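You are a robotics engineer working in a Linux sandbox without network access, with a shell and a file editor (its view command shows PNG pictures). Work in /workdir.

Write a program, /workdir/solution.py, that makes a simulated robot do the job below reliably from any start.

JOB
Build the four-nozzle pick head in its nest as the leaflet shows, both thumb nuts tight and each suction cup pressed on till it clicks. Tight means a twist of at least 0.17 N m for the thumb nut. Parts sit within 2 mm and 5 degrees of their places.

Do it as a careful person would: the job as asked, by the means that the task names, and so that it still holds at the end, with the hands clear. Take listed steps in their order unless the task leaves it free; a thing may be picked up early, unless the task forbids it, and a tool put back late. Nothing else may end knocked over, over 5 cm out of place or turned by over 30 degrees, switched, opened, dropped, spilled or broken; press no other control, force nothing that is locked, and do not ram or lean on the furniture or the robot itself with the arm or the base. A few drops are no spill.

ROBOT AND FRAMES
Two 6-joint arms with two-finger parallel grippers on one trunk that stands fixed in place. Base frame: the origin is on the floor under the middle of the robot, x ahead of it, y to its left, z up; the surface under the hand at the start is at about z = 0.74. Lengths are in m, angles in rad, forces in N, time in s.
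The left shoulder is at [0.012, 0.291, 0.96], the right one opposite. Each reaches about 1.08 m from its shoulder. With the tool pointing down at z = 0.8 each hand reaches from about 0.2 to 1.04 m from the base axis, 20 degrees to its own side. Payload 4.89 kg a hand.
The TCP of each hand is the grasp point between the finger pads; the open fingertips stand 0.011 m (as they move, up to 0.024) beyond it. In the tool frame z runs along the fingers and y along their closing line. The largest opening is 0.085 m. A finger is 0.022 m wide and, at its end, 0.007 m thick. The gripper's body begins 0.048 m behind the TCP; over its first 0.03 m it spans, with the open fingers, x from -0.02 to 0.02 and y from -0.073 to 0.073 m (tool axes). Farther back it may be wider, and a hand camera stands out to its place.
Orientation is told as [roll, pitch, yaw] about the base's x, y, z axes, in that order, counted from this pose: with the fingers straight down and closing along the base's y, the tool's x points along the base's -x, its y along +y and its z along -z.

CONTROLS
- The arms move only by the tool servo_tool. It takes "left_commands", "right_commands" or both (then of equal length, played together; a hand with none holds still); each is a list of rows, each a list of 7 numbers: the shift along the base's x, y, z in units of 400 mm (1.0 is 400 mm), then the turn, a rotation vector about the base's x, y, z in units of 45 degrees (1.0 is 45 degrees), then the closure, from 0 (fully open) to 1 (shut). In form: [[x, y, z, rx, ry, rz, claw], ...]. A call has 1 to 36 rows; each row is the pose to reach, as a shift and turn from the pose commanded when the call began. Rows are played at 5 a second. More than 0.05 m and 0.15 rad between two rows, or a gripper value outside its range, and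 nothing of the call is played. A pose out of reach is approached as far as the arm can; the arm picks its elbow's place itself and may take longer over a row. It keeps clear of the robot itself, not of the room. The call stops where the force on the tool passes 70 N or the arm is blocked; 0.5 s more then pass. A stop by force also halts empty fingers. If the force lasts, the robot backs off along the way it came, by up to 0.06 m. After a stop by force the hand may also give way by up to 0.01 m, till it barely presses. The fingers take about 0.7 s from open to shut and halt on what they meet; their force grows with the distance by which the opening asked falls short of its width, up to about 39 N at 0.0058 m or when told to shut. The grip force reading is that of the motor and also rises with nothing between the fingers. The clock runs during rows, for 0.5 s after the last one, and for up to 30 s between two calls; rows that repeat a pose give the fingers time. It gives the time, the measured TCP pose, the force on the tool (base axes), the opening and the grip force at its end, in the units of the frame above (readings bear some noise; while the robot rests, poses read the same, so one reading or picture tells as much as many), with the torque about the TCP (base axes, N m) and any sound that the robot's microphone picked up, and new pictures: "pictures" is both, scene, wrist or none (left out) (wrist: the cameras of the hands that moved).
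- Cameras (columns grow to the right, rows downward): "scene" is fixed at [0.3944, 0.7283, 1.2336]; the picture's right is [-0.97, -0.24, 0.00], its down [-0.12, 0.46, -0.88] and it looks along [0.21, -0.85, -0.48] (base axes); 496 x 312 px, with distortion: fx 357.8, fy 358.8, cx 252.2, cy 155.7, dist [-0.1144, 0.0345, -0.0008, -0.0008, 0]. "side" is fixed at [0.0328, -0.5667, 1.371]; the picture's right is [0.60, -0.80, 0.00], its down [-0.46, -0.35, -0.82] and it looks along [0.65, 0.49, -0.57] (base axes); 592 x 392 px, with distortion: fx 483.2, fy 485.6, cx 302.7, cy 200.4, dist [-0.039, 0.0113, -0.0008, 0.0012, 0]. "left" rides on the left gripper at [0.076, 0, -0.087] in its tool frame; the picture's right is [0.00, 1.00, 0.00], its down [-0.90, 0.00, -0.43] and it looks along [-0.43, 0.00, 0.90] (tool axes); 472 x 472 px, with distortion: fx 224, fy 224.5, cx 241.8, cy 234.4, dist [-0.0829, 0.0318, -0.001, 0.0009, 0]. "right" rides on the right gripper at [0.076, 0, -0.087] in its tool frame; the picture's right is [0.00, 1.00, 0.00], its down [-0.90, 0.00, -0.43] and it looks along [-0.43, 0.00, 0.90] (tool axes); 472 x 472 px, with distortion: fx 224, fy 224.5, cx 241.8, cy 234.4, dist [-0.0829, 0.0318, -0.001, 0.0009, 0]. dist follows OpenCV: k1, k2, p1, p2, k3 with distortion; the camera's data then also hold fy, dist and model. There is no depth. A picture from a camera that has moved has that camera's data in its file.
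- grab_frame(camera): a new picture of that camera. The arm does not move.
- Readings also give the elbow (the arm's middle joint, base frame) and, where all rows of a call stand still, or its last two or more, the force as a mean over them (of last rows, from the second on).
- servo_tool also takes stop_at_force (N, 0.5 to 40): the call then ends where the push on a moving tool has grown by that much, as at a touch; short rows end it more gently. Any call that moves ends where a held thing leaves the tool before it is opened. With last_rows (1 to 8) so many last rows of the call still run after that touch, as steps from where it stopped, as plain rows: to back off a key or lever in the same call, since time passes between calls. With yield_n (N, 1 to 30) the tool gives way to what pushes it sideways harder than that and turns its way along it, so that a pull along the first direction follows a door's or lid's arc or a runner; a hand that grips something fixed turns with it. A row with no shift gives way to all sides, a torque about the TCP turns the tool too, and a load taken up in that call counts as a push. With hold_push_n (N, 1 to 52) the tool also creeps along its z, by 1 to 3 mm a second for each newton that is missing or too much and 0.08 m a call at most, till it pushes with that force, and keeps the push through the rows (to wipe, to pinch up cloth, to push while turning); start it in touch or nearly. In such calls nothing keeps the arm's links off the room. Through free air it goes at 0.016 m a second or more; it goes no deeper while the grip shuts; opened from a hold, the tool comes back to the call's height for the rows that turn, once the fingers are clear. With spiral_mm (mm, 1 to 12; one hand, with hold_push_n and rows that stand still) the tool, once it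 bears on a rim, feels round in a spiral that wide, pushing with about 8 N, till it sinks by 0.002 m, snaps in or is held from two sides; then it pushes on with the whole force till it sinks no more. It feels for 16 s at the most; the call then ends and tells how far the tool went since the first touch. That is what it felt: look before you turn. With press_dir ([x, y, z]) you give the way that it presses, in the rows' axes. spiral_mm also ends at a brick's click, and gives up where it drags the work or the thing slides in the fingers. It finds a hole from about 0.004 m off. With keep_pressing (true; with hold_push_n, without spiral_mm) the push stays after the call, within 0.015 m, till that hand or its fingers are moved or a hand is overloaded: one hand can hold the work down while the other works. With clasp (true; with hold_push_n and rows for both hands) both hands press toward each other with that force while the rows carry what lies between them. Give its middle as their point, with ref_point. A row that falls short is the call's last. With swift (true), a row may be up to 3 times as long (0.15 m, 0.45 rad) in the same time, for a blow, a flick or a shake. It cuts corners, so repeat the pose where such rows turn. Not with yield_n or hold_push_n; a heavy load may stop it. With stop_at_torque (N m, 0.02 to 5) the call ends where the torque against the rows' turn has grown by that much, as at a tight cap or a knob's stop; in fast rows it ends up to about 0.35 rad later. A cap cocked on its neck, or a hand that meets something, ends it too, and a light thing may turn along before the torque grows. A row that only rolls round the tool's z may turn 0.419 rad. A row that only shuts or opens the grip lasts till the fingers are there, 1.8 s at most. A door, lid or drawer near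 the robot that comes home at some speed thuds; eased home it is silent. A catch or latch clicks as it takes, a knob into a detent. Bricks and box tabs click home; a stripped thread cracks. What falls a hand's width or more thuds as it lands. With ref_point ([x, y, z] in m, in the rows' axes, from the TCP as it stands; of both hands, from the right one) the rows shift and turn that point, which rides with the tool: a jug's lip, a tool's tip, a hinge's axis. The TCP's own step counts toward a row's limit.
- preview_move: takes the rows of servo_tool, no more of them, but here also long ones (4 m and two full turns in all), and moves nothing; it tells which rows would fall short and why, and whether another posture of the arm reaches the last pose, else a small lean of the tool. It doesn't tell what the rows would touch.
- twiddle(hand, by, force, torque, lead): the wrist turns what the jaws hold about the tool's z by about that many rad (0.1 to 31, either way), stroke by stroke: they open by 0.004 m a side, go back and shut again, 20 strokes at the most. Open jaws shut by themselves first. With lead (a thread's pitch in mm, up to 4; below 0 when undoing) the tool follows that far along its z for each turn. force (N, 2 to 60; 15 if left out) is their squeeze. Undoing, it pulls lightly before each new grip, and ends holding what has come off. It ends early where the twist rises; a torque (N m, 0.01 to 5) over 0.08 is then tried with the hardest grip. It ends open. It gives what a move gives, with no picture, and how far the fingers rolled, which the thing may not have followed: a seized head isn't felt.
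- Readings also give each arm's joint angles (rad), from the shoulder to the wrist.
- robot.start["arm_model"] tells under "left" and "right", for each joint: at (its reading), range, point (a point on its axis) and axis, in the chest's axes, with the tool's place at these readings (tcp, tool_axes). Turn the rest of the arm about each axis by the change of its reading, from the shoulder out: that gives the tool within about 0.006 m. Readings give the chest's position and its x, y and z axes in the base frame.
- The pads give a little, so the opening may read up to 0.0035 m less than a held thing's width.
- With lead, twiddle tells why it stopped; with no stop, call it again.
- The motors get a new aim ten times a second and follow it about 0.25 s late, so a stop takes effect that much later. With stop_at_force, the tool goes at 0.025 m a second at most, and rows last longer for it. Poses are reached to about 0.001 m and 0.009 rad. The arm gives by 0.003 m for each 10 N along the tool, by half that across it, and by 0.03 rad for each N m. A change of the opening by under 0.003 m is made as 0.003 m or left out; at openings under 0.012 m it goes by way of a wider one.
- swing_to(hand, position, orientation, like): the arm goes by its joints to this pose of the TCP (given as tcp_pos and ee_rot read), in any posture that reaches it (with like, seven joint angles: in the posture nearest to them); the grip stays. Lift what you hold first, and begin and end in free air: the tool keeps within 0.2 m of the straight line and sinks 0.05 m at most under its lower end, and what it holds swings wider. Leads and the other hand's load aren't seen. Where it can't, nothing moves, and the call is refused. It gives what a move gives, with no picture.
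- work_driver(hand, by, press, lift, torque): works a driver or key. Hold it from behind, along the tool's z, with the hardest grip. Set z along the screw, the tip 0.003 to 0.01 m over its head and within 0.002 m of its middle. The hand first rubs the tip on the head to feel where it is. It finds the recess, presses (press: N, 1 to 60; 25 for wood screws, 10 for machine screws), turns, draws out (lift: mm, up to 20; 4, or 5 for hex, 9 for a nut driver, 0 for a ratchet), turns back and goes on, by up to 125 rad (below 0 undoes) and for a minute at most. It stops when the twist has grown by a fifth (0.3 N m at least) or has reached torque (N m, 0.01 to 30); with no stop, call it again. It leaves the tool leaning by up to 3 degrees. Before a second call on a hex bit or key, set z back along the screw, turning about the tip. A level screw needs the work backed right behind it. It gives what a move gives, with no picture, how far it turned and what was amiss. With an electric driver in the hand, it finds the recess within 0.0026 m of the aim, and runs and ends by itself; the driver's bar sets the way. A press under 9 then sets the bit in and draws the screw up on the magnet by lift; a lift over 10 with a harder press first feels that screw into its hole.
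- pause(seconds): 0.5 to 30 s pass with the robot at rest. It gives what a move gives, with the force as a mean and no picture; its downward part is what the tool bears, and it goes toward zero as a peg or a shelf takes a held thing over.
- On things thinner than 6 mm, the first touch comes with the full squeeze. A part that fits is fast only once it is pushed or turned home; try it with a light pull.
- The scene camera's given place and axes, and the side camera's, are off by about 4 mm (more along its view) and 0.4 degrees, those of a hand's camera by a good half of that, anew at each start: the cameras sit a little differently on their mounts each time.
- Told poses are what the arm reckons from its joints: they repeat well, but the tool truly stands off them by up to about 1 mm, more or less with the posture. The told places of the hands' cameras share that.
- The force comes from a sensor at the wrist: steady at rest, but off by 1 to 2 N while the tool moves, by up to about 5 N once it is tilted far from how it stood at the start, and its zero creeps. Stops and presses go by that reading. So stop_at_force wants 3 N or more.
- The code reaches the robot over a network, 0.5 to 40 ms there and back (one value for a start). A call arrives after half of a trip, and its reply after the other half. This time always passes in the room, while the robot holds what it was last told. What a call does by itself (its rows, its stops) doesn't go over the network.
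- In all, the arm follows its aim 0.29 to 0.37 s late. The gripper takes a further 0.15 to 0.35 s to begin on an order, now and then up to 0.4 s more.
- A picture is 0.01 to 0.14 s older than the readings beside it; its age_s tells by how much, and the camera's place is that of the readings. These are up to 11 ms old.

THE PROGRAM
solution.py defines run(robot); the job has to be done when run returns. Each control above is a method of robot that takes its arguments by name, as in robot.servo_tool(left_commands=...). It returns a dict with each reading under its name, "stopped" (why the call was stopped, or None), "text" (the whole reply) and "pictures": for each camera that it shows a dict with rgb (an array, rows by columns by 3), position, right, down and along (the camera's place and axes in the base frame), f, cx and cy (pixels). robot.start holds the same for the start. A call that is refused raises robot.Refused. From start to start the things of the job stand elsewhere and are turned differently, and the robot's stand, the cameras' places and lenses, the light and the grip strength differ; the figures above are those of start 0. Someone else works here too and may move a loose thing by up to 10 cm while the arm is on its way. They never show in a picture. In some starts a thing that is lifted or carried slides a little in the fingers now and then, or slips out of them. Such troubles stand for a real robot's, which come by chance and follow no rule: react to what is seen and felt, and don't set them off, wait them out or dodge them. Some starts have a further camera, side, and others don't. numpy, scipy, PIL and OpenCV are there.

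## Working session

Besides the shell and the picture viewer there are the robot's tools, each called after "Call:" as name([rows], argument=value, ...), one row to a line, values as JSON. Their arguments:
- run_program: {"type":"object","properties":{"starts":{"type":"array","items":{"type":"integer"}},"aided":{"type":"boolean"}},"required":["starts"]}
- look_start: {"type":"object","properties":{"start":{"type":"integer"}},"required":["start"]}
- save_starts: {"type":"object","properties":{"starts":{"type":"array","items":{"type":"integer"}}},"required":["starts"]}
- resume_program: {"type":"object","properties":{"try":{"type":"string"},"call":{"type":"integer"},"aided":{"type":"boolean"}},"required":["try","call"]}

Start 0 reads:
clock: 0.0
left_tcp_pos: [0.5526, 0.094, 1.0541]
left_ee_rot: [0.0, 0.0, 0.002]
left_contact_force: [0.0, 0.0, 0.0]
left_wrist_torque: [0.0, 0.0, 0.0]
left_finger_gap: 0.0853
left_gripper_force: 0.0
left_joint angles: [0.356, 0.216, 0.0, 1.557, 1.773, 1.571, 0.356]
left_elbow: [0.143, 0.3821, 1.375]
right_tcp_pos: [0.6702, -0.3537, 1.0106]
right_ee_rot: [-0.003, -0.002, 0.002]
right_contact_force: [0.0, 0.0, 0.0]
right_wrist_torque: [0.0, 0.0, 0.0]
right_finger_gap: 0.0853
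right_gripper_force: 0.1
right_joint angles: [-0.112, 0.295, 0.0, 1.571, 1.868, 1.574, -0.112]
right_elbow: [0.184, -0.4269, 1.367]
chest position: [0.0, 0.0001, 0.96]
chest axes: [[1.0, 0.0004, 0.0], [-0.0004, 1.0, 0.0], [0.0, 0.0, 1.0]]
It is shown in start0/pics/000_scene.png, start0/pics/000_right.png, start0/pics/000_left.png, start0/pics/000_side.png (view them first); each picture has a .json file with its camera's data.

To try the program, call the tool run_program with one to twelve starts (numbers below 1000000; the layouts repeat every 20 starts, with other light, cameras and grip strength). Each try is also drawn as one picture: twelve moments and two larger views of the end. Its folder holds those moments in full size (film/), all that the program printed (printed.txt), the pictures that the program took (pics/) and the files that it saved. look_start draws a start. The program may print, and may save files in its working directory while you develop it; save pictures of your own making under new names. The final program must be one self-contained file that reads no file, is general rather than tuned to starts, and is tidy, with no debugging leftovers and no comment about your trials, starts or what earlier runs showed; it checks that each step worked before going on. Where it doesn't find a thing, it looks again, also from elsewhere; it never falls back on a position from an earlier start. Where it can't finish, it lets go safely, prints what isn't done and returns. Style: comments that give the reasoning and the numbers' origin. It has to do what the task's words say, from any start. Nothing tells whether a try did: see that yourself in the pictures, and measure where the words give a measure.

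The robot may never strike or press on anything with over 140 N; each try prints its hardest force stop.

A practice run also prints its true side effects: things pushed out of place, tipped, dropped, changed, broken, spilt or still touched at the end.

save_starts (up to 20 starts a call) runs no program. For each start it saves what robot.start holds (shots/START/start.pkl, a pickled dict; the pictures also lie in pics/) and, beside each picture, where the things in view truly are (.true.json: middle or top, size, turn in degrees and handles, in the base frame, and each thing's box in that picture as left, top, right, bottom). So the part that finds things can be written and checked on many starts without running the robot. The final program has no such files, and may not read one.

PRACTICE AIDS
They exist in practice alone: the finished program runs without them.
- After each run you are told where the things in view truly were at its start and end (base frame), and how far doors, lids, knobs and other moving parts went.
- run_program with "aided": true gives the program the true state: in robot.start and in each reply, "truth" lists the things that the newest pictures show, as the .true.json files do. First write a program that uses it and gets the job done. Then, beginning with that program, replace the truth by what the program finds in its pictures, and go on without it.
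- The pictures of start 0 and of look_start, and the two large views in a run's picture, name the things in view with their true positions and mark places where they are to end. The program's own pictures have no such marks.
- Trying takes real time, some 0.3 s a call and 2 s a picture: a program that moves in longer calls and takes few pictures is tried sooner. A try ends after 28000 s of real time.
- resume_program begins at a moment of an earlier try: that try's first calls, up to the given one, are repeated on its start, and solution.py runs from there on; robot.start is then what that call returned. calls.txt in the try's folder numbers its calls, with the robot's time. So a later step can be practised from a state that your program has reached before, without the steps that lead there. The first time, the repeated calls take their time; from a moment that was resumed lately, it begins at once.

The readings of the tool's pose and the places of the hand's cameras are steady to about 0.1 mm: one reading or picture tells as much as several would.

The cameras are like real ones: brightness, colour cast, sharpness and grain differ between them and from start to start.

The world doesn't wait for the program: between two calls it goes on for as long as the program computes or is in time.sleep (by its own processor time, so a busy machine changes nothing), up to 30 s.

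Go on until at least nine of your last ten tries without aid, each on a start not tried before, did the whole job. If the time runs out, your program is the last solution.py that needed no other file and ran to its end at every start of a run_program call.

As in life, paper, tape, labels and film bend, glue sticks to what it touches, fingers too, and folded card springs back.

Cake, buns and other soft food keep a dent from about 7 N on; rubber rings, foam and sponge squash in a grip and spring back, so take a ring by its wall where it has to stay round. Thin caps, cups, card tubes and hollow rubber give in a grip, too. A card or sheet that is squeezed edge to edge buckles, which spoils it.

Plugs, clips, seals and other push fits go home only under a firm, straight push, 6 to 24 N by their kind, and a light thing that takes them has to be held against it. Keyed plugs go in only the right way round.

```bash
cd /workdir; ls -laR . | head -50; for f in start0/pics/*.json; do echo $f; cat $f; echo; done; nproc; free -g; python3 -V
```

```text
.:
total 16
drwxr-xr-x  4 agent agent 4096 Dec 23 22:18 .
drwxr-xr-x 22 root  root  4096 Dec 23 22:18 ..
drwxr-xr-x  2 agent agent 4096 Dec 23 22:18 pics
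drwxr-xr-x  3 agent agent 4096 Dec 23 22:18 start0

./pics:
total 8
drwxr-xr-x 2 agent agent 4096 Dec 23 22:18 .
drwxr-xr-x 4 agent agent 4096 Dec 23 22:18 ..

./start0:
total 12
drwxr-xr-x 3 agent agent 4096 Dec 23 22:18 .
drwxr-xr-x 4 agent agent 4096 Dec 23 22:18 ..
drwxr-xr-x 2 agent agent 4096 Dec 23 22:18 pics

./start0/pics:
total 1152
drwxr-xr-x 2 agent agent   4096 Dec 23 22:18 .
drwxr-xr-x 3 agent agent   4096 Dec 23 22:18 ..
-rw-r--r-- 1 agent agent    273 Jan  1  1970 000_left.json
-rw-r--r-- 1 agent agent 273819 Jan  1  1970 000_left.png
-rw-r--r-- 1 agent agent    276 Jan  1  1970 000_right.json
-rw-r--r-- 1 agent agent 306675 Jan  1  1970 000_right.png
-rw-r--r-- 1 agent agent    277 Jan  1  1970 000_scene.json
-rw-r--r-- 1 agent agent 245672 Jan  1  1970 000_scene.png
-rw-r--r-- 1 agent agent    274 Jan  1  1970 000_side.json
-rw-r--r-- 1 agent agent 324837 Jan  1  1970 000_side.png
start0/pics/000_left.json
{"position": [0.4781, 0.0938, 1.141], "right": [-0.001, 1.0, -0.0011], "down": [0.9027, 0.0014, 0.4302], "along": [0.4302, -0.0005, -0.9027], "f": 224.0, "cx": 241.8, "cy": 234.4, "fy": 224.5, "dist": [-0.0829, 0.0318, -0.001, 0.0009, 0], "model": "radial", "age_s": 0.017}
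start0/pics/000_right.json
{"position": [0.5944, -0.3524, 1.0975], "right": [-0.0017, 1.0, -0.0036], "down": [0.9022, 0.0031, 0.4314], "along": [0.4314, -0.0025, -0.9022], "f": 224.0, "cx": 241.8, "cy": 234.4, "fy": 224.5, "dist": [-0.0829, 0.0318, -0.001, 0.0009, 0], "model": "radial", "age_s": 0.021}
start0/pics/000_scene.json
{"position": [0.3944, 0.7283, 1.2336], "right": [-0.9704, -0.2415, 0.0], "down": [-0.115, 0.4619, -0.8794], "along": [0.2124, -0.8534, -0.476], "f": 357.8, "cx": 252.2, "cy": 155.7, "fy": 358.8, "dist": [-0.1144, 0.0345, -0.0008, -0.0008, 0], "model": "radial", "age_s": 0.026}
start0/pics/000_side.json
{"position": [0.0328, -0.5667, 1.371], "right": [0.605, -0.7962, 0.0], "down": [-0.4577, -0.3478, -0.8182], "along": [0.6515, 0.495, -0.5749], "f": 483.2, "cx": 302.7, "cy": 200.4, "fy": 485.6, "dist": [-0.039, 0.0113, -0.0008, 0.0012, 0], "model": "radial", "age_s": 0.043}
2
               total        used        free      shared  buff/cache   available
Mem:               3           0           3           0           0           3
Swap:              0           0           0
Python 3.13.15
```

View /workdir/start0/pics/000_scene.png

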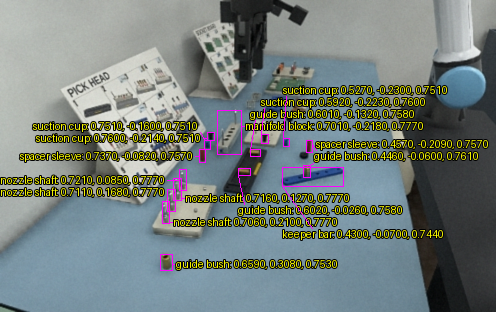

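View /workdir/start0/pics/000_right.png

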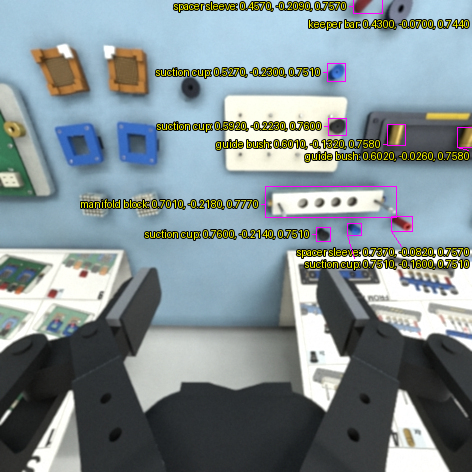

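View /workdir/start0/pics/000_left.png

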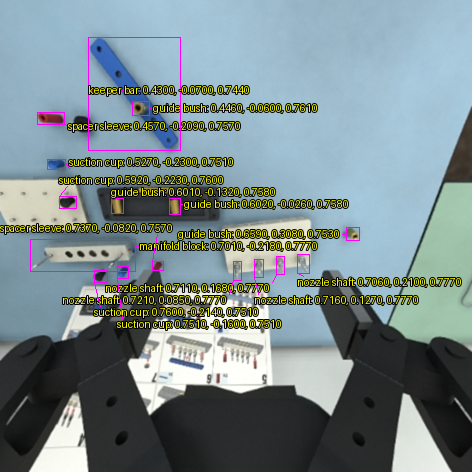

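View /workdir/start0/pics/000_side.png

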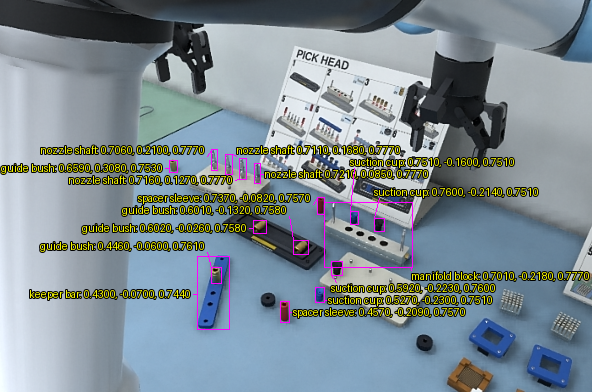

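Call:
save_starts(starts=[0,1,2,3,4,5,6,7,8,9,10,11,12,13,14,15,16,17,18,19])

```text
shots/0: start.pkl, pics/000_scene.true.json, pics/000_right.true.json, pics/000_left.true.json, pics/000_side.true.json
shots/1: start.pkl, pics/000_scene.true.json, pics/000_right.true.json, pics/000_left.true.json, pics/000_side.true.json
shots/2: start.pkl, pics/000_scene.true.json, pics/000_right.true.json, pics/000_left.true.json, pics/000_side.true.json
shots/3: start.pkl, pics/000_scene.true.json, pics/000_right.true.json, pics/000_left.true.json, pics/000_side.true.json
shots/4: start.pkl, pics/000_scene.true.json, pics/000_right.true.json, pics/000_left.true.json, pics/000_side.true.json
shots/5: start.pkl, pics/000_scene.true.json, pics/000_right.true.json, pics/000_left.true.json, pics/000_side.true.json
shots/6: start.pkl, pics/000_scene.true.json, pics/000_right.true.json, pics/000_left.true.json, pics/000_side.true.json
shots/7: start.pkl, pics/000_scene.true.json, pics/000_right.true.json, pics/000_left.true.json, pics/000_side.true.json
shots/8: start.pkl, pics/000_scene.true.json, pics/000_right.true.json, pics/000_left.true.json, pics/000_side.true.json
shots/9: start.pkl, pics/000_scene.true.json, pics/000_right.true.json, pics/000_left.true.json, pics/000_side.true.json
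shots/10: start.pkl, pics/000_scene.true.json, pics/000_right.true.json, pics/000_left.true.json, pics/000_side.true.json
shots/11: start.pkl, pics/000_scene.true.json, pics/000_right.true.json, pics/000_left.true.json, pics/000_side.true.json
shots/12: start.pkl, pics/000_scene.true.json, pics/000_right.true.json, pics/000_left.true.json, pics/000_side.true.json
shots/13: start.pkl, pics/000_scene.true.json, pics/000_right.true.json, pics/000_left.true.json, pics/000_side.true.json
shots/14: start.pkl, pics/000_scene.true.json, pics/000_right.true.json, pics/000_left.true.json, pics/000_side.true.json
shots/15: start.pkl, pics/000_scene.true.json, pics/000_right.true.json, pics/000_left.true.json, pics/000_side.true.json
shots/16: start.pkl, pics/000_scene.true.json, pics/000_right.true.json, pics/000_left.true.json, pics/000_side.true.json
shots/17: start.pkl, pics/000_scene.true.json, pics/000_right.true.json, pics/000_left.true.json, pics/000_side.true.json
shots/18: start.pkl, pics/000_scene.true.json, pics/000_right.true.json, pics/000_left.true.json, pics/000_side.true.json
shots/19: start.pkl, pics/000_scene.true.json, pics/000_right.true.json, pics/000_left.true.json, pics/000_side.true.json
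```

```bash
cd /workdir; ls -R shots/0 shots/1; for f in shots/0/pics/*.true.json; do echo $f; cat $f; echo; done; python3 -c "
import pickle
s=pickle.load(open('shots/0/start.pkl','rb'))
for k,v in s.items():
    if k=='pictures':
        for c,p in v.items(): print(c,{a:(b if a!='rgb' else b.shape) for a,b in p.items()})
    else: print(k,v)
"; pip list 2>/dev/null
```

```text
shots/0:
pics
start.pkl

shots/0/pics:
000_left.json
000_left.png
000_left.true.json
000_right.json
000_right.png
000_right.true.json
000_scene.json
000_scene.png
000_scene.true.json
000_side.json
000_side.png
000_side.true.json

shots/1:
pics
start.pkl

shots/1/pics:
000_left.json
000_left.png
000_left.true.json
000_right.json
000_right.png
000_right.true.json
000_scene.json
000_scene.png
000_scene.true.json
000_side.json
000_side.png
000_side.true.json
shots/0/pics/000_left.true.json
{"time_s": 0.0, "things": [{"name": "manifold block", "centre": [0.701, -0.218, 0.777], "size": [0.186, 0.034, 0.074], "yaw": 92.0, "tilt": 0, "foot_top_z": [0.74, 0.814], "box": [30, 239, 135, 271]}, {"name": "guide bush", "centre": [0.446, -0.06, 0.761], "size": [0.016, 0.016, 0.026], "yaw": -105.0, "tilt": 0, "foot_top_z": [0.748, 0.774], "box": [132, 101, 149, 115]}, {"name": "nozzle shaft", "centre": [0.706, 0.21, 0.777], "size": [0.015, 0.015, 0.066], "yaw": -83.0, "tilt": 0, "foot_top_z": [0.744, 0.81], "box": [297, 254, 309, 273]}, {"name": "guide bush", "centre": [0.601, -0.132, 0.758], "size": [0.016, 0.016, 0.026], "yaw": -90.0, "tilt": 90, "foot_top_z": [0.747, 0.769], "box": [111, 198, 123, 213]}, {"name": "nozzle shaft", "centre": [0.711, 0.168, 0.777], "size": [0.015, 0.015, 0.066], "yaw": -83.0, "tilt": 0, "foot_top_z": [0.744, 0.81], "box": [276, 256, 284, 274]}, {"name": "guide bush", "centre":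 [0.659, 0.308, 0.753], "size": [0.016, 0.016, 0.026], "yaw": -163.0, "tilt": 0, "foot_top_z": [0.74, 0.766], "box": [346, 227, 359, 240]}, {"name": "nozzle shaft", "centre": [0.716, 0.127, 0.777], "size": [0.015, 0.015, 0.066], "yaw": -83.0, "tilt": 0, "foot_top_z": [0.744, 0.81], "box": [254, 259, 263, 277]}, {"name": "guide bush", "centre": [0.602, -0.026, 0.758], "size": [0.016, 0.016, 0.026], "yaw": -88.0, "tilt": 90, "foot_top_z": [0.747, 0.769], "box": [169, 198, 180, 214]}, {"name": "nozzle shaft", "centre": [0.721, 0.085, 0.777], "size": [0.015, 0.015, 0.066], "yaw": -83.0, "tilt": 0, "foot_top_z": [0.744, 0.81], "box": [233, 261, 241, 280]}, {"name": "spacer sleeve", "centre": [0.457, -0.209, 0.757], "size": [0.014, 0.014, 0.034], "yaw": -48.0, "tilt": 0, "foot_top_z": [0.74, 0.774], "box": [37, 112, 64, 124]}, {"name": "spacer sleeve", "centre": [0.737, -0.082, 0.757], "size": [0.014, 0.014, 0.034], "yaw": -39.0, "tilt": 0, "foot_top_z": [0.74, 0.774], "box": [152, 261, 163, 270]}, {"name": "keeper bar", "centre": [0.43, -0.07, 0.744], "size": [0.172, 0.026, 0.008], "yaw": -145.0, "tilt": 0, "foot_top_z": [0.74, 0.748], "box": [88, 37, 180, 150]}, {"name": "suction cup", "centre": [0.592, -0.223, 0.76], "size": [0.02, 0.02, 0.021], "yaw": -5.0, "tilt": 0, "foot_top_z": [0.75, 0.771], "box": [59, 196, 76, 208]}, {"name": "suction cup", "centre": [0.527, -0.23, 0.751], "size": [0.016, 0.016, 0.021], "yaw": 167.0, "tilt": 0, "foot_top_z": [0.74, 0.761], "box": [47, 159, 65, 169]}, {"name": "suction cup", "centre": [0.76, -0.214, 0.751], "size": [0.02, 0.02, 0.021], "yaw": 105.0, "tilt": 0, "foot_top_z": [0.74, 0.761], "box": [94, 270, 107, 282]}, {"name": "suction cup", "centre": [0.751, -0.16, 0.751], "size": [0.016, 0.016, 0.021], "yaw": 62.0, "tilt": 0, "foot_top_z":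 [0.74, 0.761], "box": [117, 266, 128, 278]}]}
shots/0/pics/000_right.true.json
{"time_s": 0.0, "things": [{"name": "manifold block", "centre": [0.701, -0.218, 0.777], "size": [0.186, 0.034, 0.074], "yaw": 92.0, "tilt": 0, "foot_top_z": [0.74, 0.814], "box": [265, 186, 396, 217]}, {"name": "guide bush", "centre": [0.446, -0.06, 0.761], "size": [0.016, 0.016, 0.026], "yaw": -105.0, "tilt": 0, "foot_top_z": [0.748, 0.774]}, {"name": "nozzle shaft", "centre": [0.706, 0.21, 0.777], "size": [0.015, 0.015, 0.066], "yaw": -83.0, "tilt": 0, "foot_top_z": [0.744, 0.81]}, {"name": "guide bush", "centre": [0.601, -0.132, 0.758], "size": [0.016, 0.016, 0.026], "yaw": -90.0, "tilt": 90, "foot_top_z": [0.747, 0.769], "box": [387, 124, 405, 145]}, {"name": "nozzle shaft", "centre": [0.711, 0.168, 0.777], "size": [0.015, 0.015, 0.066], "yaw": -83.0, "tilt": 0, "foot_top_z": [0.744, 0.81]}, {"name": "guide bush", "centre": [0.659, 0.308, 0.753], "size": [0.016, 0.016, 0.026], "yaw": -163.0, "tilt": 0, "foot_top_z": [0.74, 0.766]}, {"name": "nozzle shaft", "centre": [0.716, 0.127, 0.777], "size": [0.015, 0.015, 0.066], "yaw": -83.0, "tilt": 0, "foot_top_z": [0.744, 0.81]}, {"name": "guide bush", "centre": [0.602, -0.026, 0.758], "size": [0.016, 0.016, 0.026], "yaw": -88.0, "tilt": 90, "foot_top_z": [0.747, 0.769], "box": [457, 127, 479, 147]}, {"name": "nozzle shaft", "centre": [0.721, 0.085, 0.777], "size": [0.015, 0.015, 0.066], "yaw": -83.0, "tilt": 0, "foot_top_z": [0.744, 0.81]}, {"name": "spacer sleeve", "centre": [0.457, -0.209, 0.757], "size": [0.014, 0.014, 0.034], "yaw": -48.0, "tilt": 0, "foot_top_z": [0.74, 0.774], "box": [353, -14, 382, 13]}, {"name": "spacer sleeve", "centre": [0.737, -0.082, 0.757], "size": [0.014, 0.014, 0.034], "yaw": -39.0, "tilt": 0, "foot_top_z": [0.74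, 0.774], "box": [391, 216, 412, 231]}, {"name": "keeper bar", "centre": [0.43, -0.07, 0.744], "size": [0.172, 0.026, 0.008], "yaw": -145.0, "tilt": 0, "foot_top_z": [0.74, 0.748], "box": [474, -28, 503, 54]}, {"name": "suction cup", "centre": [0.592, -0.223, 0.76], "size": [0.02, 0.02, 0.021], "yaw": -5.0, "tilt": 0, "foot_top_z": [0.75, 0.771], "box": [328, 118, 346, 135]}, {"name": "suction cup", "centre": [0.527, -0.23, 0.751], "size": [0.016, 0.016, 0.021], "yaw": 167.0, "tilt": 0, "foot_top_z": [0.74, 0.761], "box": [327, 63, 345, 81]}, {"name": "suction cup", "centre": [0.76, -0.214, 0.751], "size": [0.02, 0.02, 0.021], "yaw": 105.0, "tilt": 0, "foot_top_z": [0.74, 0.761], "box": [316, 227, 330, 241]}, {"name": "suction cup", "centre": [0.751, -0.16, 0.751], "size": [0.016, 0.016, 0.021], "yaw": 62.0, "tilt": 0, "foot_top_z": [0.74, 0.761], "box": [347, 223, 361, 235]}]}
shots/0/pics/000_scene.true.json
{"time_s": 0.0, "things": [{"name": "manifold block", "centre": [0.701, -0.218, 0.777], "size": [0.186, 0.034, 0.074], "yaw": 92.0, "tilt": 0, "foot_top_z": [0.74, 0.814], "box": [217, 110, 241, 154]}, {"name": "guide bush", "centre": [0.446, -0.06, 0.761], "size": [0.016, 0.016, 0.026], "yaw": -105.0, "tilt": 0, "foot_top_z": [0.748, 0.774], "box": [303, 165, 310, 177]}, {"name": "nozzle shaft", "centre": [0.706, 0.21, 0.777], "size": [0.015, 0.015, 0.066], "yaw": -83.0, "tilt": 0, "foot_top_z": [0.744, 0.81], "box": [162, 201, 169, 223]}, {"name": "guide bush", "centre": [0.601, -0.132, 0.758], "size": [0.016, 0.016, 0.026], "yaw": -90.0, "tilt": 90, "foot_top_z": [0.747, 0.769], "box": [250, 149, 260, 156]}, {"name": "nozzle shaft", "centre": [0.711, 0.168, 0.777], "size": [0.015, 0.015, 0.066], "yaw": -83.0, "tilt": 0, "foot_top_z": [0.744, 0.81], "box": [167,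 189, 175, 211]}, {"name": "guide bush", "centre": [0.659, 0.308, 0.753], "size": [0.016, 0.016, 0.026], "yaw": -163.0, "tilt": 0, "foot_top_z": [0.74, 0.766], "box": [160, 254, 172, 270]}, {"name": "nozzle shaft", "centre": [0.716, 0.127, 0.777], "size": [0.015, 0.015, 0.066], "yaw": -83.0, "tilt": 0, "foot_top_z": [0.744, 0.81], "box": [173, 178, 181, 200]}, {"name": "guide bush", "centre": [0.602, -0.026, 0.758], "size": [0.016, 0.016, 0.026], "yaw": -88.0, "tilt": 90, "foot_top_z": [0.747, 0.769], "box": [238, 168, 250, 175]}, {"name": "nozzle shaft", "centre": [0.721, 0.085, 0.777], "size": [0.015, 0.015, 0.066], "yaw": -83.0, "tilt": 0, "foot_top_z": [0.744, 0.81], "box": [179, 169, 186, 190]}, {"name": "spacer sleeve", "centre": [0.457, -0.209, 0.757], "size": [0.014, 0.014, 0.034], "yaw": -48.0, "tilt": 0, "foot_top_z": [0.74, 0.774], "box": [306, 140, 312, 152]}, {"name": "spacer sleeve", "centre": [0.737, -0.082, 0.757], "size": [0.014, 0.014, 0.034], "yaw": -39.0, "tilt": 0, "foot_top_z": [0.74, 0.774], "box": [199, 149, 205, 162]}, {"name": "keeper bar", "centre": [0.43, -0.07, 0.744], "size": [0.172, 0.026, 0.008], "yaw": -145.0, "tilt": 0, "foot_top_z": [0.74, 0.748], "box": [282, 167, 343, 186]}, {"name": "suction cup", "centre": [0.592, -0.223, 0.76], "size": [0.02, 0.02, 0.021], "yaw": -5.0, "tilt": 0, "foot_top_z": [0.75, 0.771], "box": [261, 134, 268, 143]}, {"name": "suction cup", "centre": [0.527, -0.23, 0.751], "size": [0.016, 0.016, 0.021], "yaw": 167.0, "tilt": 0, "foot_top_z": [0.74, 0.761], "box": [283, 138, 289, 146]}, {"name": "suction cup", "centre": [0.76, -0.214, 0.751], "size": [0.02, 0.02, 0.021], "yaw": 105.0, "tilt": 0, "foot_top_z": [0.74, 0.761], "box": [207, 132, 214, 140]}, {"name": "suction cup", "centre": [0.751, -0.16, 0.751], "size":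 [0.016, 0.016, 0.021], "yaw": 62.0, "tilt": 0, "foot_top_z": [0.74, 0.761], "box": [204, 140, 210, 149]}]}
shots/0/pics/000_side.true.json
{"time_s": 0.0, "things": [{"name": "manifold block", "centre": [0.701, -0.218, 0.777], "size": [0.186, 0.034, 0.074], "yaw": 92.0, "tilt": 0, "foot_top_z": [0.74, 0.814], "box": [324, 202, 412, 267]}, {"name": "guide bush", "centre": [0.446, -0.06, 0.761], "size": [0.016, 0.016, 0.026], "yaw": -105.0, "tilt": 0, "foot_top_z": [0.748, 0.774], "box": [211, 267, 221, 283]}, {"name": "nozzle shaft", "centre": [0.706, 0.21, 0.777], "size": [0.015, 0.015, 0.066], "yaw": -83.0, "tilt": 0, "foot_top_z": [0.744, 0.81], "box": [211, 149, 217, 170]}, {"name": "guide bush", "centre": [0.601, -0.132, 0.758], "size": [0.016, 0.016, 0.026], "yaw": -90.0, "tilt": 90, "foot_top_z": [0.747, 0.769], "box": [293, 240, 308, 254]}, {"name": "nozzle shaft", "centre": [0.711, 0.168, 0.777], "size": [0.015, 0.015, 0.066], "yaw": -83.0, "tilt": 0, "foot_top_z": [0.744, 0.81], "box": [225, 154, 232, 174]}, {"name": "guide bush", "centre": [0.659, 0.308, 0.753], "size": [0.016, 0.016, 0.026], "yaw": -163.0, "tilt": 0, "foot_top_z": [0.74, 0.766], "box": [169, 160, 177, 172]}, {"name": "nozzle shaft", "centre": [0.716, 0.127, 0.777], "size": [0.015, 0.015, 0.066], "yaw": -83.0, "tilt": 0, "foot_top_z": [0.744, 0.81], "box": [239, 158, 246, 179]}, {"name": "guide bush", "centre": [0.602, -0.026, 0.758], "size": [0.016, 0.016, 0.026], "yaw": -88.0, "tilt": 90, "foot_top_z": [0.747, 0.769], "box": [253, 220, 266, 233]}, {"name": "nozzle shaft", "centre": [0.721, 0.085, 0.777], "size": [0.015, 0.015, 0.066], "yaw": -83.0, "tilt": 0, "foot_top_z": [0.744, 0.81], "box": [254, 163, 260, 183]}, {"name": "spacer sleeve", "centre": [0.457, -0.209, 0.757], "size": [0.014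, 0.014, 0.034], "yaw": -48.0, "tilt": 0, "foot_top_z": [0.74, 0.774], "box": [280, 301, 289, 322]}, {"name": "spacer sleeve", "centre": [0.737, -0.082, 0.757], "size": [0.014, 0.014, 0.034], "yaw": -39.0, "tilt": 0, "foot_top_z": [0.74, 0.774], "box": [317, 197, 324, 214]}, {"name": "keeper bar", "centre": [0.43, -0.07, 0.744], "size": [0.172, 0.026, 0.008], "yaw": -145.0, "tilt": 0, "foot_top_z": [0.74, 0.748], "box": [197, 256, 229, 329]}, {"name": "suction cup", "centre": [0.592, -0.223, 0.76], "size": [0.02, 0.02, 0.021], "yaw": -5.0, "tilt": 0, "foot_top_z": [0.75, 0.771], "box": [331, 261, 342, 275]}, {"name": "suction cup", "centre": [0.527, -0.23, 0.751], "size": [0.016, 0.016, 0.021], "yaw": 167.0, "tilt": 0, "foot_top_z": [0.74, 0.761], "box": [315, 287, 324, 302]}, {"name": "suction cup", "centre": [0.76, -0.214, 0.751], "size": [0.02, 0.02, 0.021], "yaw": 105.0, "tilt": 0, "foot_top_z": [0.74, 0.761], "box": [374, 218, 384, 231]}, {"name": "suction cup", "centre": [0.751, -0.16, 0.751], "size": [0.016, 0.016, 0.021], "yaw": 62.0, "tilt": 0, "foot_top_z": [0.74, 0.761], "box": [350, 211, 358, 224]}]}
stopped None
text clock: 0.0
left_tcp_pos: [0.5526, 0.094, 1.0541]
left_ee_rot: [0.0, 0.0, 0.002]
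left_contact_force: [0.0, 0.0, 0.0]
left_wrist_torque: [0.0, 0.0, 0.0]
left_finger_gap: 0.0853
left_gripper_force: 0.0
left_joint angles: [0.356, 0.216, 0.0, 1.557, 1.773, 1.571, 0.356]
left_elbow: [0.143, 0.3821, 1.375]
right_tcp_pos: [0.6702, -0.3537, 1.0106]
right_ee_rot: [-0.003, -0.002, 0.002]
right_contact_force: [0.0, 0.0, 0.0]
right_wrist_torque: [0.0, 0.0, 0.0]
right_finger_gap: 0.0853
right_gripper_force: 0.1
right_joint angles: [-0.112, 0.295, 0.0, 1.571, 1.868, 1.574, -0.112]
right_elbow: [0.184, -0.4269, 1.367]
chest position: [0.0, 0.0001, 0.96]
chest axes: [[1.0, 0.0004, 0.0], [-0.0004, 1.0, 0.0], [0.0, 0.0, 1.0]]
clock 0.0
left_tcp_pos [0.5526, 0.094, 1.0541]
left_ee_rot [0.0, 0.0, 0.002]
left_contact_force [0.0, 0.0, 0.0]
left_wrist_torque [0.0, 0.0, 0.0]
left_finger_gap 0.0853
left_gripper_force 0.0
left_joint angles [0.356, 0.216, 0.0, 1.557, 1.773, 1.571, 0.356]
left_elbow [0.143, 0.3821, 1.375]
right_tcp_pos [0.6702, -0.3537, 1.0106]
right_ee_rot [-0.003, -0.002, 0.002]
right_contact_force [0.0, 0.0, 0.0]
right_wrist_torque [0.0, 0.0, 0.0]
right_finger_gap 0.0853
right_gripper_force 0.1
right_joint angles [-0.112, 0.295, 0.0, 1.571, 1.868, 1.574, -0.112]
right_elbow [0.184, -0.4269, 1.367]
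chest position [0.0, 0.0001, 0.96]
chest axes [[1.0, 0.0004, 0.0], [-0.0004, 1.0, 0.0], [0.0, 0.0, 1.0]]
scene {'position': array([0.3944, 0.7283, 1.2336]), 'right': array([-0.9704, -0.2415,  0.    ]), 'down': array([-0.115 ,  0.4619, -0.8794]), 'along': array([ 0.2124, -0.8534, -0.476 ]), 'f': 357.8, 'cx': 252.2, 'cy': 155.7, 'fy': 358.8, 'dist': array([-0.1144,  0.0345, -0.0008, -0.0008,  0.    ]), 'model': 'radial', 'age_s': 0.026, 'rgb': (312, 496, 3)}
right {'position': array([ 0.5944, -0.3524,  1.0975]), 'right': array([-0.0017,  1.    , -0.0036]), 'down': array([0.9022, 0.0031, 0.4314]), 'along': array([ 0.4314, -0.0025, -0.9022]), 'f': 224.0, 'cx': 241.8, 'cy': 234.4, 'fy': 224.5, 'dist': array([-0.0829,  0.0318, -0.001 ,  0.0009,  0.    ]), 'model': 'radial', 'age_s': 0.021, 'rgb': (472, 472, 3)}
left {'position': array([0.4781, 0.0938, 1.141 ]), 'right': array([-0.001 ,  1.    , -0.0011]), 'down': array([0.9027, 0.0014, 0.4302]), 'along': array([ 4.302e-01, -5.000e-04, -9.027e-01]), 'f': 224.0, 'cx': 241.8, 'cy': 234.4, 'fy': 224.5, 'dist': array([-0.0829,  0.0318, -0.001 ,  0.0009,  0.    ]), 'model': 'radial', 'age_s': 0.017, 'rgb': (472, 472, 3)}
side {'position': array([ 0.0328, -0.5667,  1.371 ]), 'right': array([ 0.605 , -0.7962,  0.    ]), 'down': array([-0.4577, -0.3478, -0.8182]), 'along': array([ 0.6515,  0.495 , -0.5749]), 'f': 483.2, 'cx': 302.7, 'cy': 200.4, 'fy': 485.6, 'dist': array([-0.039 ,  0.0113, -0.0008,  0.0012,  0.    ]), 'model': 'radial', 'age_s': 0.043, 'rgb': (392, 592, 3)}
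arm_model {'left': {'at': [0.35605, 0.21642, 0.0, 1.55683, 1.77325, 1.57027, 0.35657], 'range': [[-2.96706, 2.96706], [-1.65806, 1.95477], [0.0, 0.0], [0.03491, 2.86234], [-1.15192, 4.76475], [-2.96706, 2.96706], [-3.05433, 3.05433]], 'point': [[0.06, 0.42, 0.0], [0.0119, 0.2907, 0.0], [0.0119, 0.2907, 0.0], [0.1431, 0.3816, 0.4151], [0.503, 0.2478, 0.3363], [0.4588, 0.1287, 0.3363], [0.5525, 0.0938, 0.2363]], 'axis': [[0.0, 0.0, -1.0], [0.3485, 0.9373, 0.0], [0.0, 0.0, 0.0], [0.3485, 0.9373, 0.0], [-0.3485, -0.9373, 0.0], [0.9373, -0.3485, 0.0001], [0.0001, 0.0005, 1.0]], 'slides': [False, False, False, False, False, False, False], 'tcp': [0.5525, 0.0938, 0.0942], 'tool_axes': [[-1.0, -0.0006, 0.0001], [-0.0006, 1.0, -0.0005], [-0.0001, -0.0005, -1.0]]}, 'right': {'at': [-0.11135, 0.29496, 0.0, 1.57062, 1.86715, 1.57376, -0.11222], 'range': [[-2.96706, 2.96706], [-1.65806, 1.95477], [0.0, 0.0], [0.03491, 2.86234], [-1.15192, 4.76475], [-2.96706, 2.96706], [-3.05433, 3.05433]], 'point': [[0.06, -0.42, 0.0], [0.0753, -0.2829, 0.0], [0.0753, -0.2829, 0.0], [0.1836, -0.4268, 0.4066], [0.5564, -0.4684, 0.2927], [0.5705, -0.3422, 0.2927], [0.67, -0.3536, 0.1929]], 'axis': [[0.0, 0.0, 1.0], [0.111, 0.9938, 0.0], [0.0, 0.0, 0.0], [0.111, 0.9938, 0.0], [-0.111, -0.9938, 0.0], [-0.9938, 0.111, -0.0015], [0.0012, -0.0031, -1.0]], 'slides': [False, False, False, False, False, False, False], 'tcp': [0.6701, -0.3541, 0.0508], 'tool_axes': [[-1.0, -0.001, -0.0012], [-0.001, 1.0, -0.0031], [0.0012, -0.0031, -1.0]]}}
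```

```bash
cd /workdir; mkdir -p v; python3 -c "
import cv2
for c in ['scene','side','left','right']:
    im=cv2.imread(f'shots/0/pics/000_{c}.png')
    cv2.imwrite(f'v/0_{c}.png',cv2.resize(im,None,fx=3,fy=3,interpolation=cv2.INTER_CUBIC))
"; python3 -c "
import numpy, scipy, cv2, PIL; print(numpy.__version__, scipy.__version__, cv2.__version__, PIL.__version__)
"; python3 -c "import matplotlib" ; python3 -c "import sklearn"; python3 -c "import torch"; which gcc g++ cc
```

```text
2.3.5 1.16.1 4.12.0 12.3.0Traceback (most recent call last):
  File "<string>", line 1, in <module>
    import matplotlib
ModuleNotFoundError: No module named 'matplotlib'
Traceback (most recent call last):
  File "<string>", line 1, in <module>
    import sklearn
ModuleNotFoundError: No module named 'sklearn'
Traceback (most recent call last):
  File "<string>", line 1, in <module>
    import torch
ModuleNotFoundError: No module named 'torch'
which: no gcc in (/usr/local/sbin:/usr/local/bin:/usr/sbin:/usr/bin:/sbin:/bin)
which: no g++ in (/usr/local/sbin:/usr/local/bin:/usr/sbin:/usr/bin:/sbin:/bin)
which: no cc in (/usr/local/sbin:/usr/local/bin:/usr/sbin:/usr/bin:/sbin:/bin)
```

View /workdir/v/0_side.png

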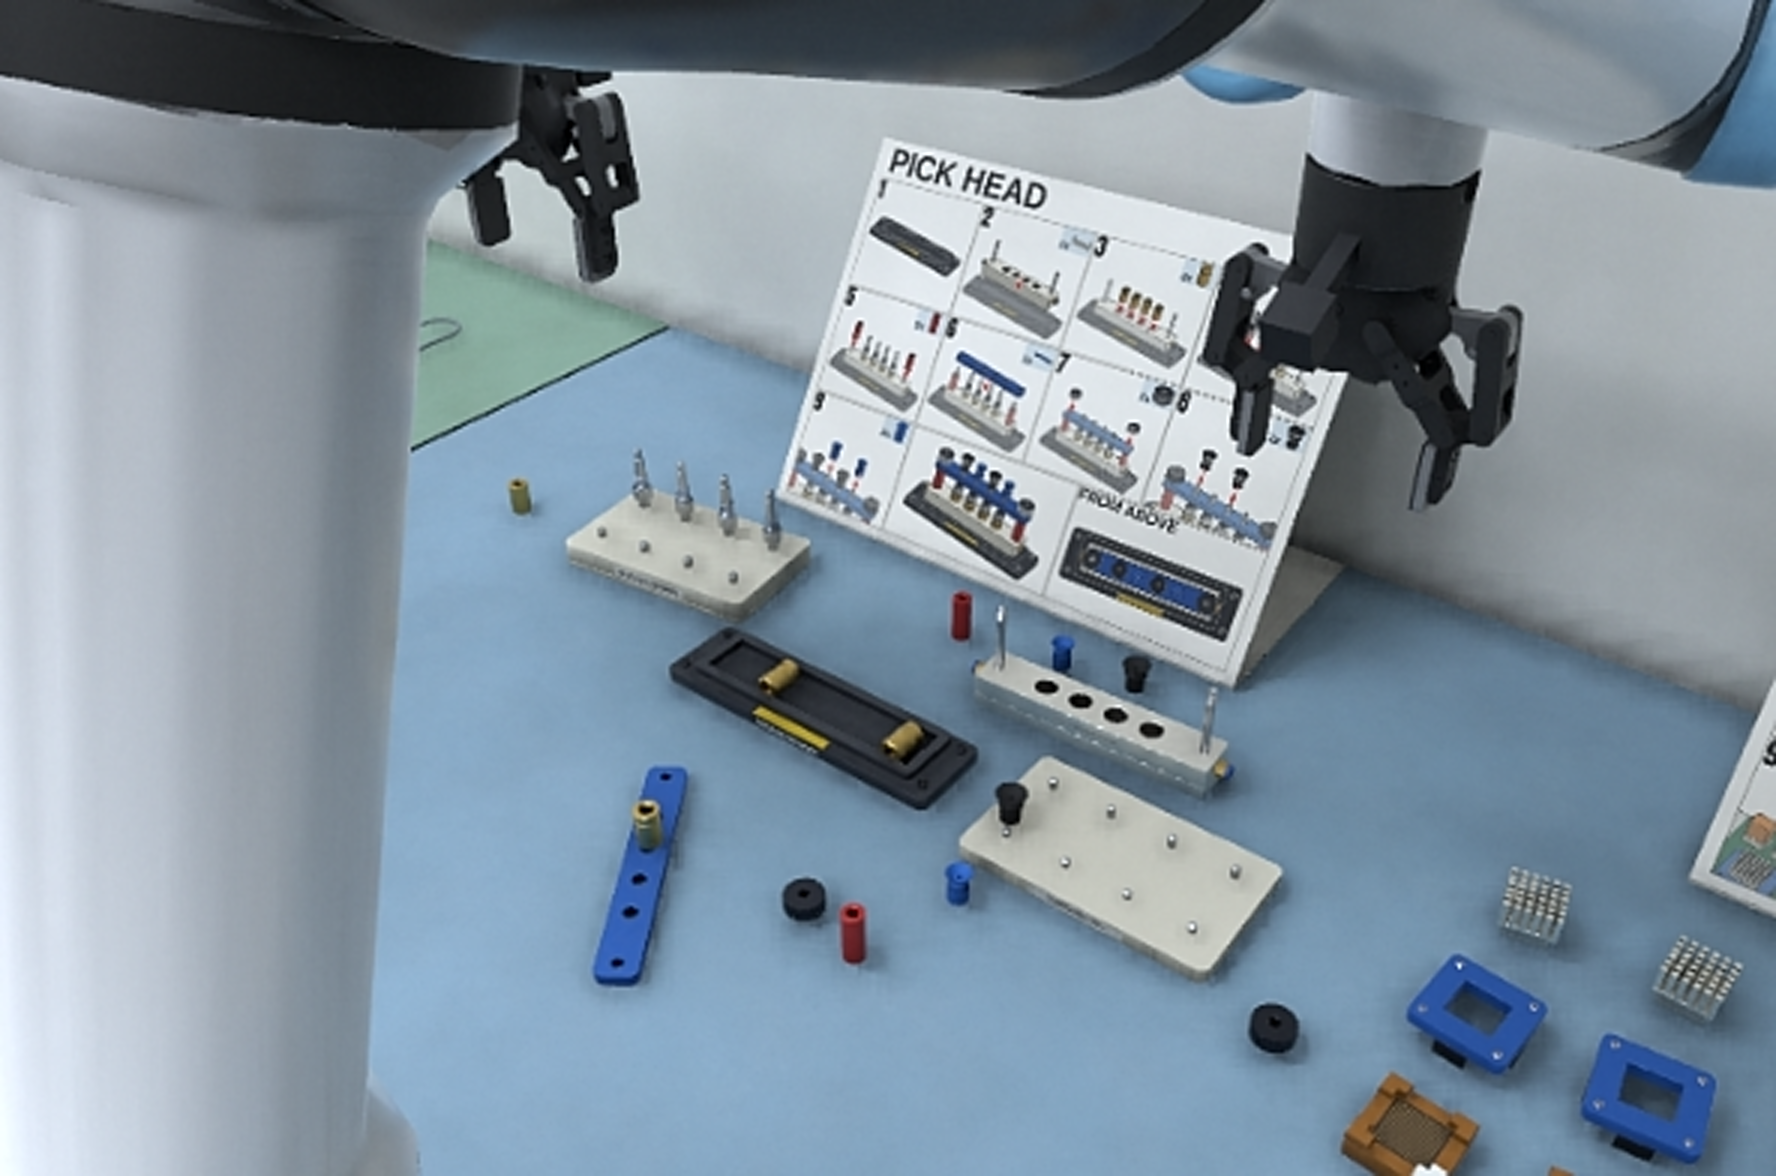

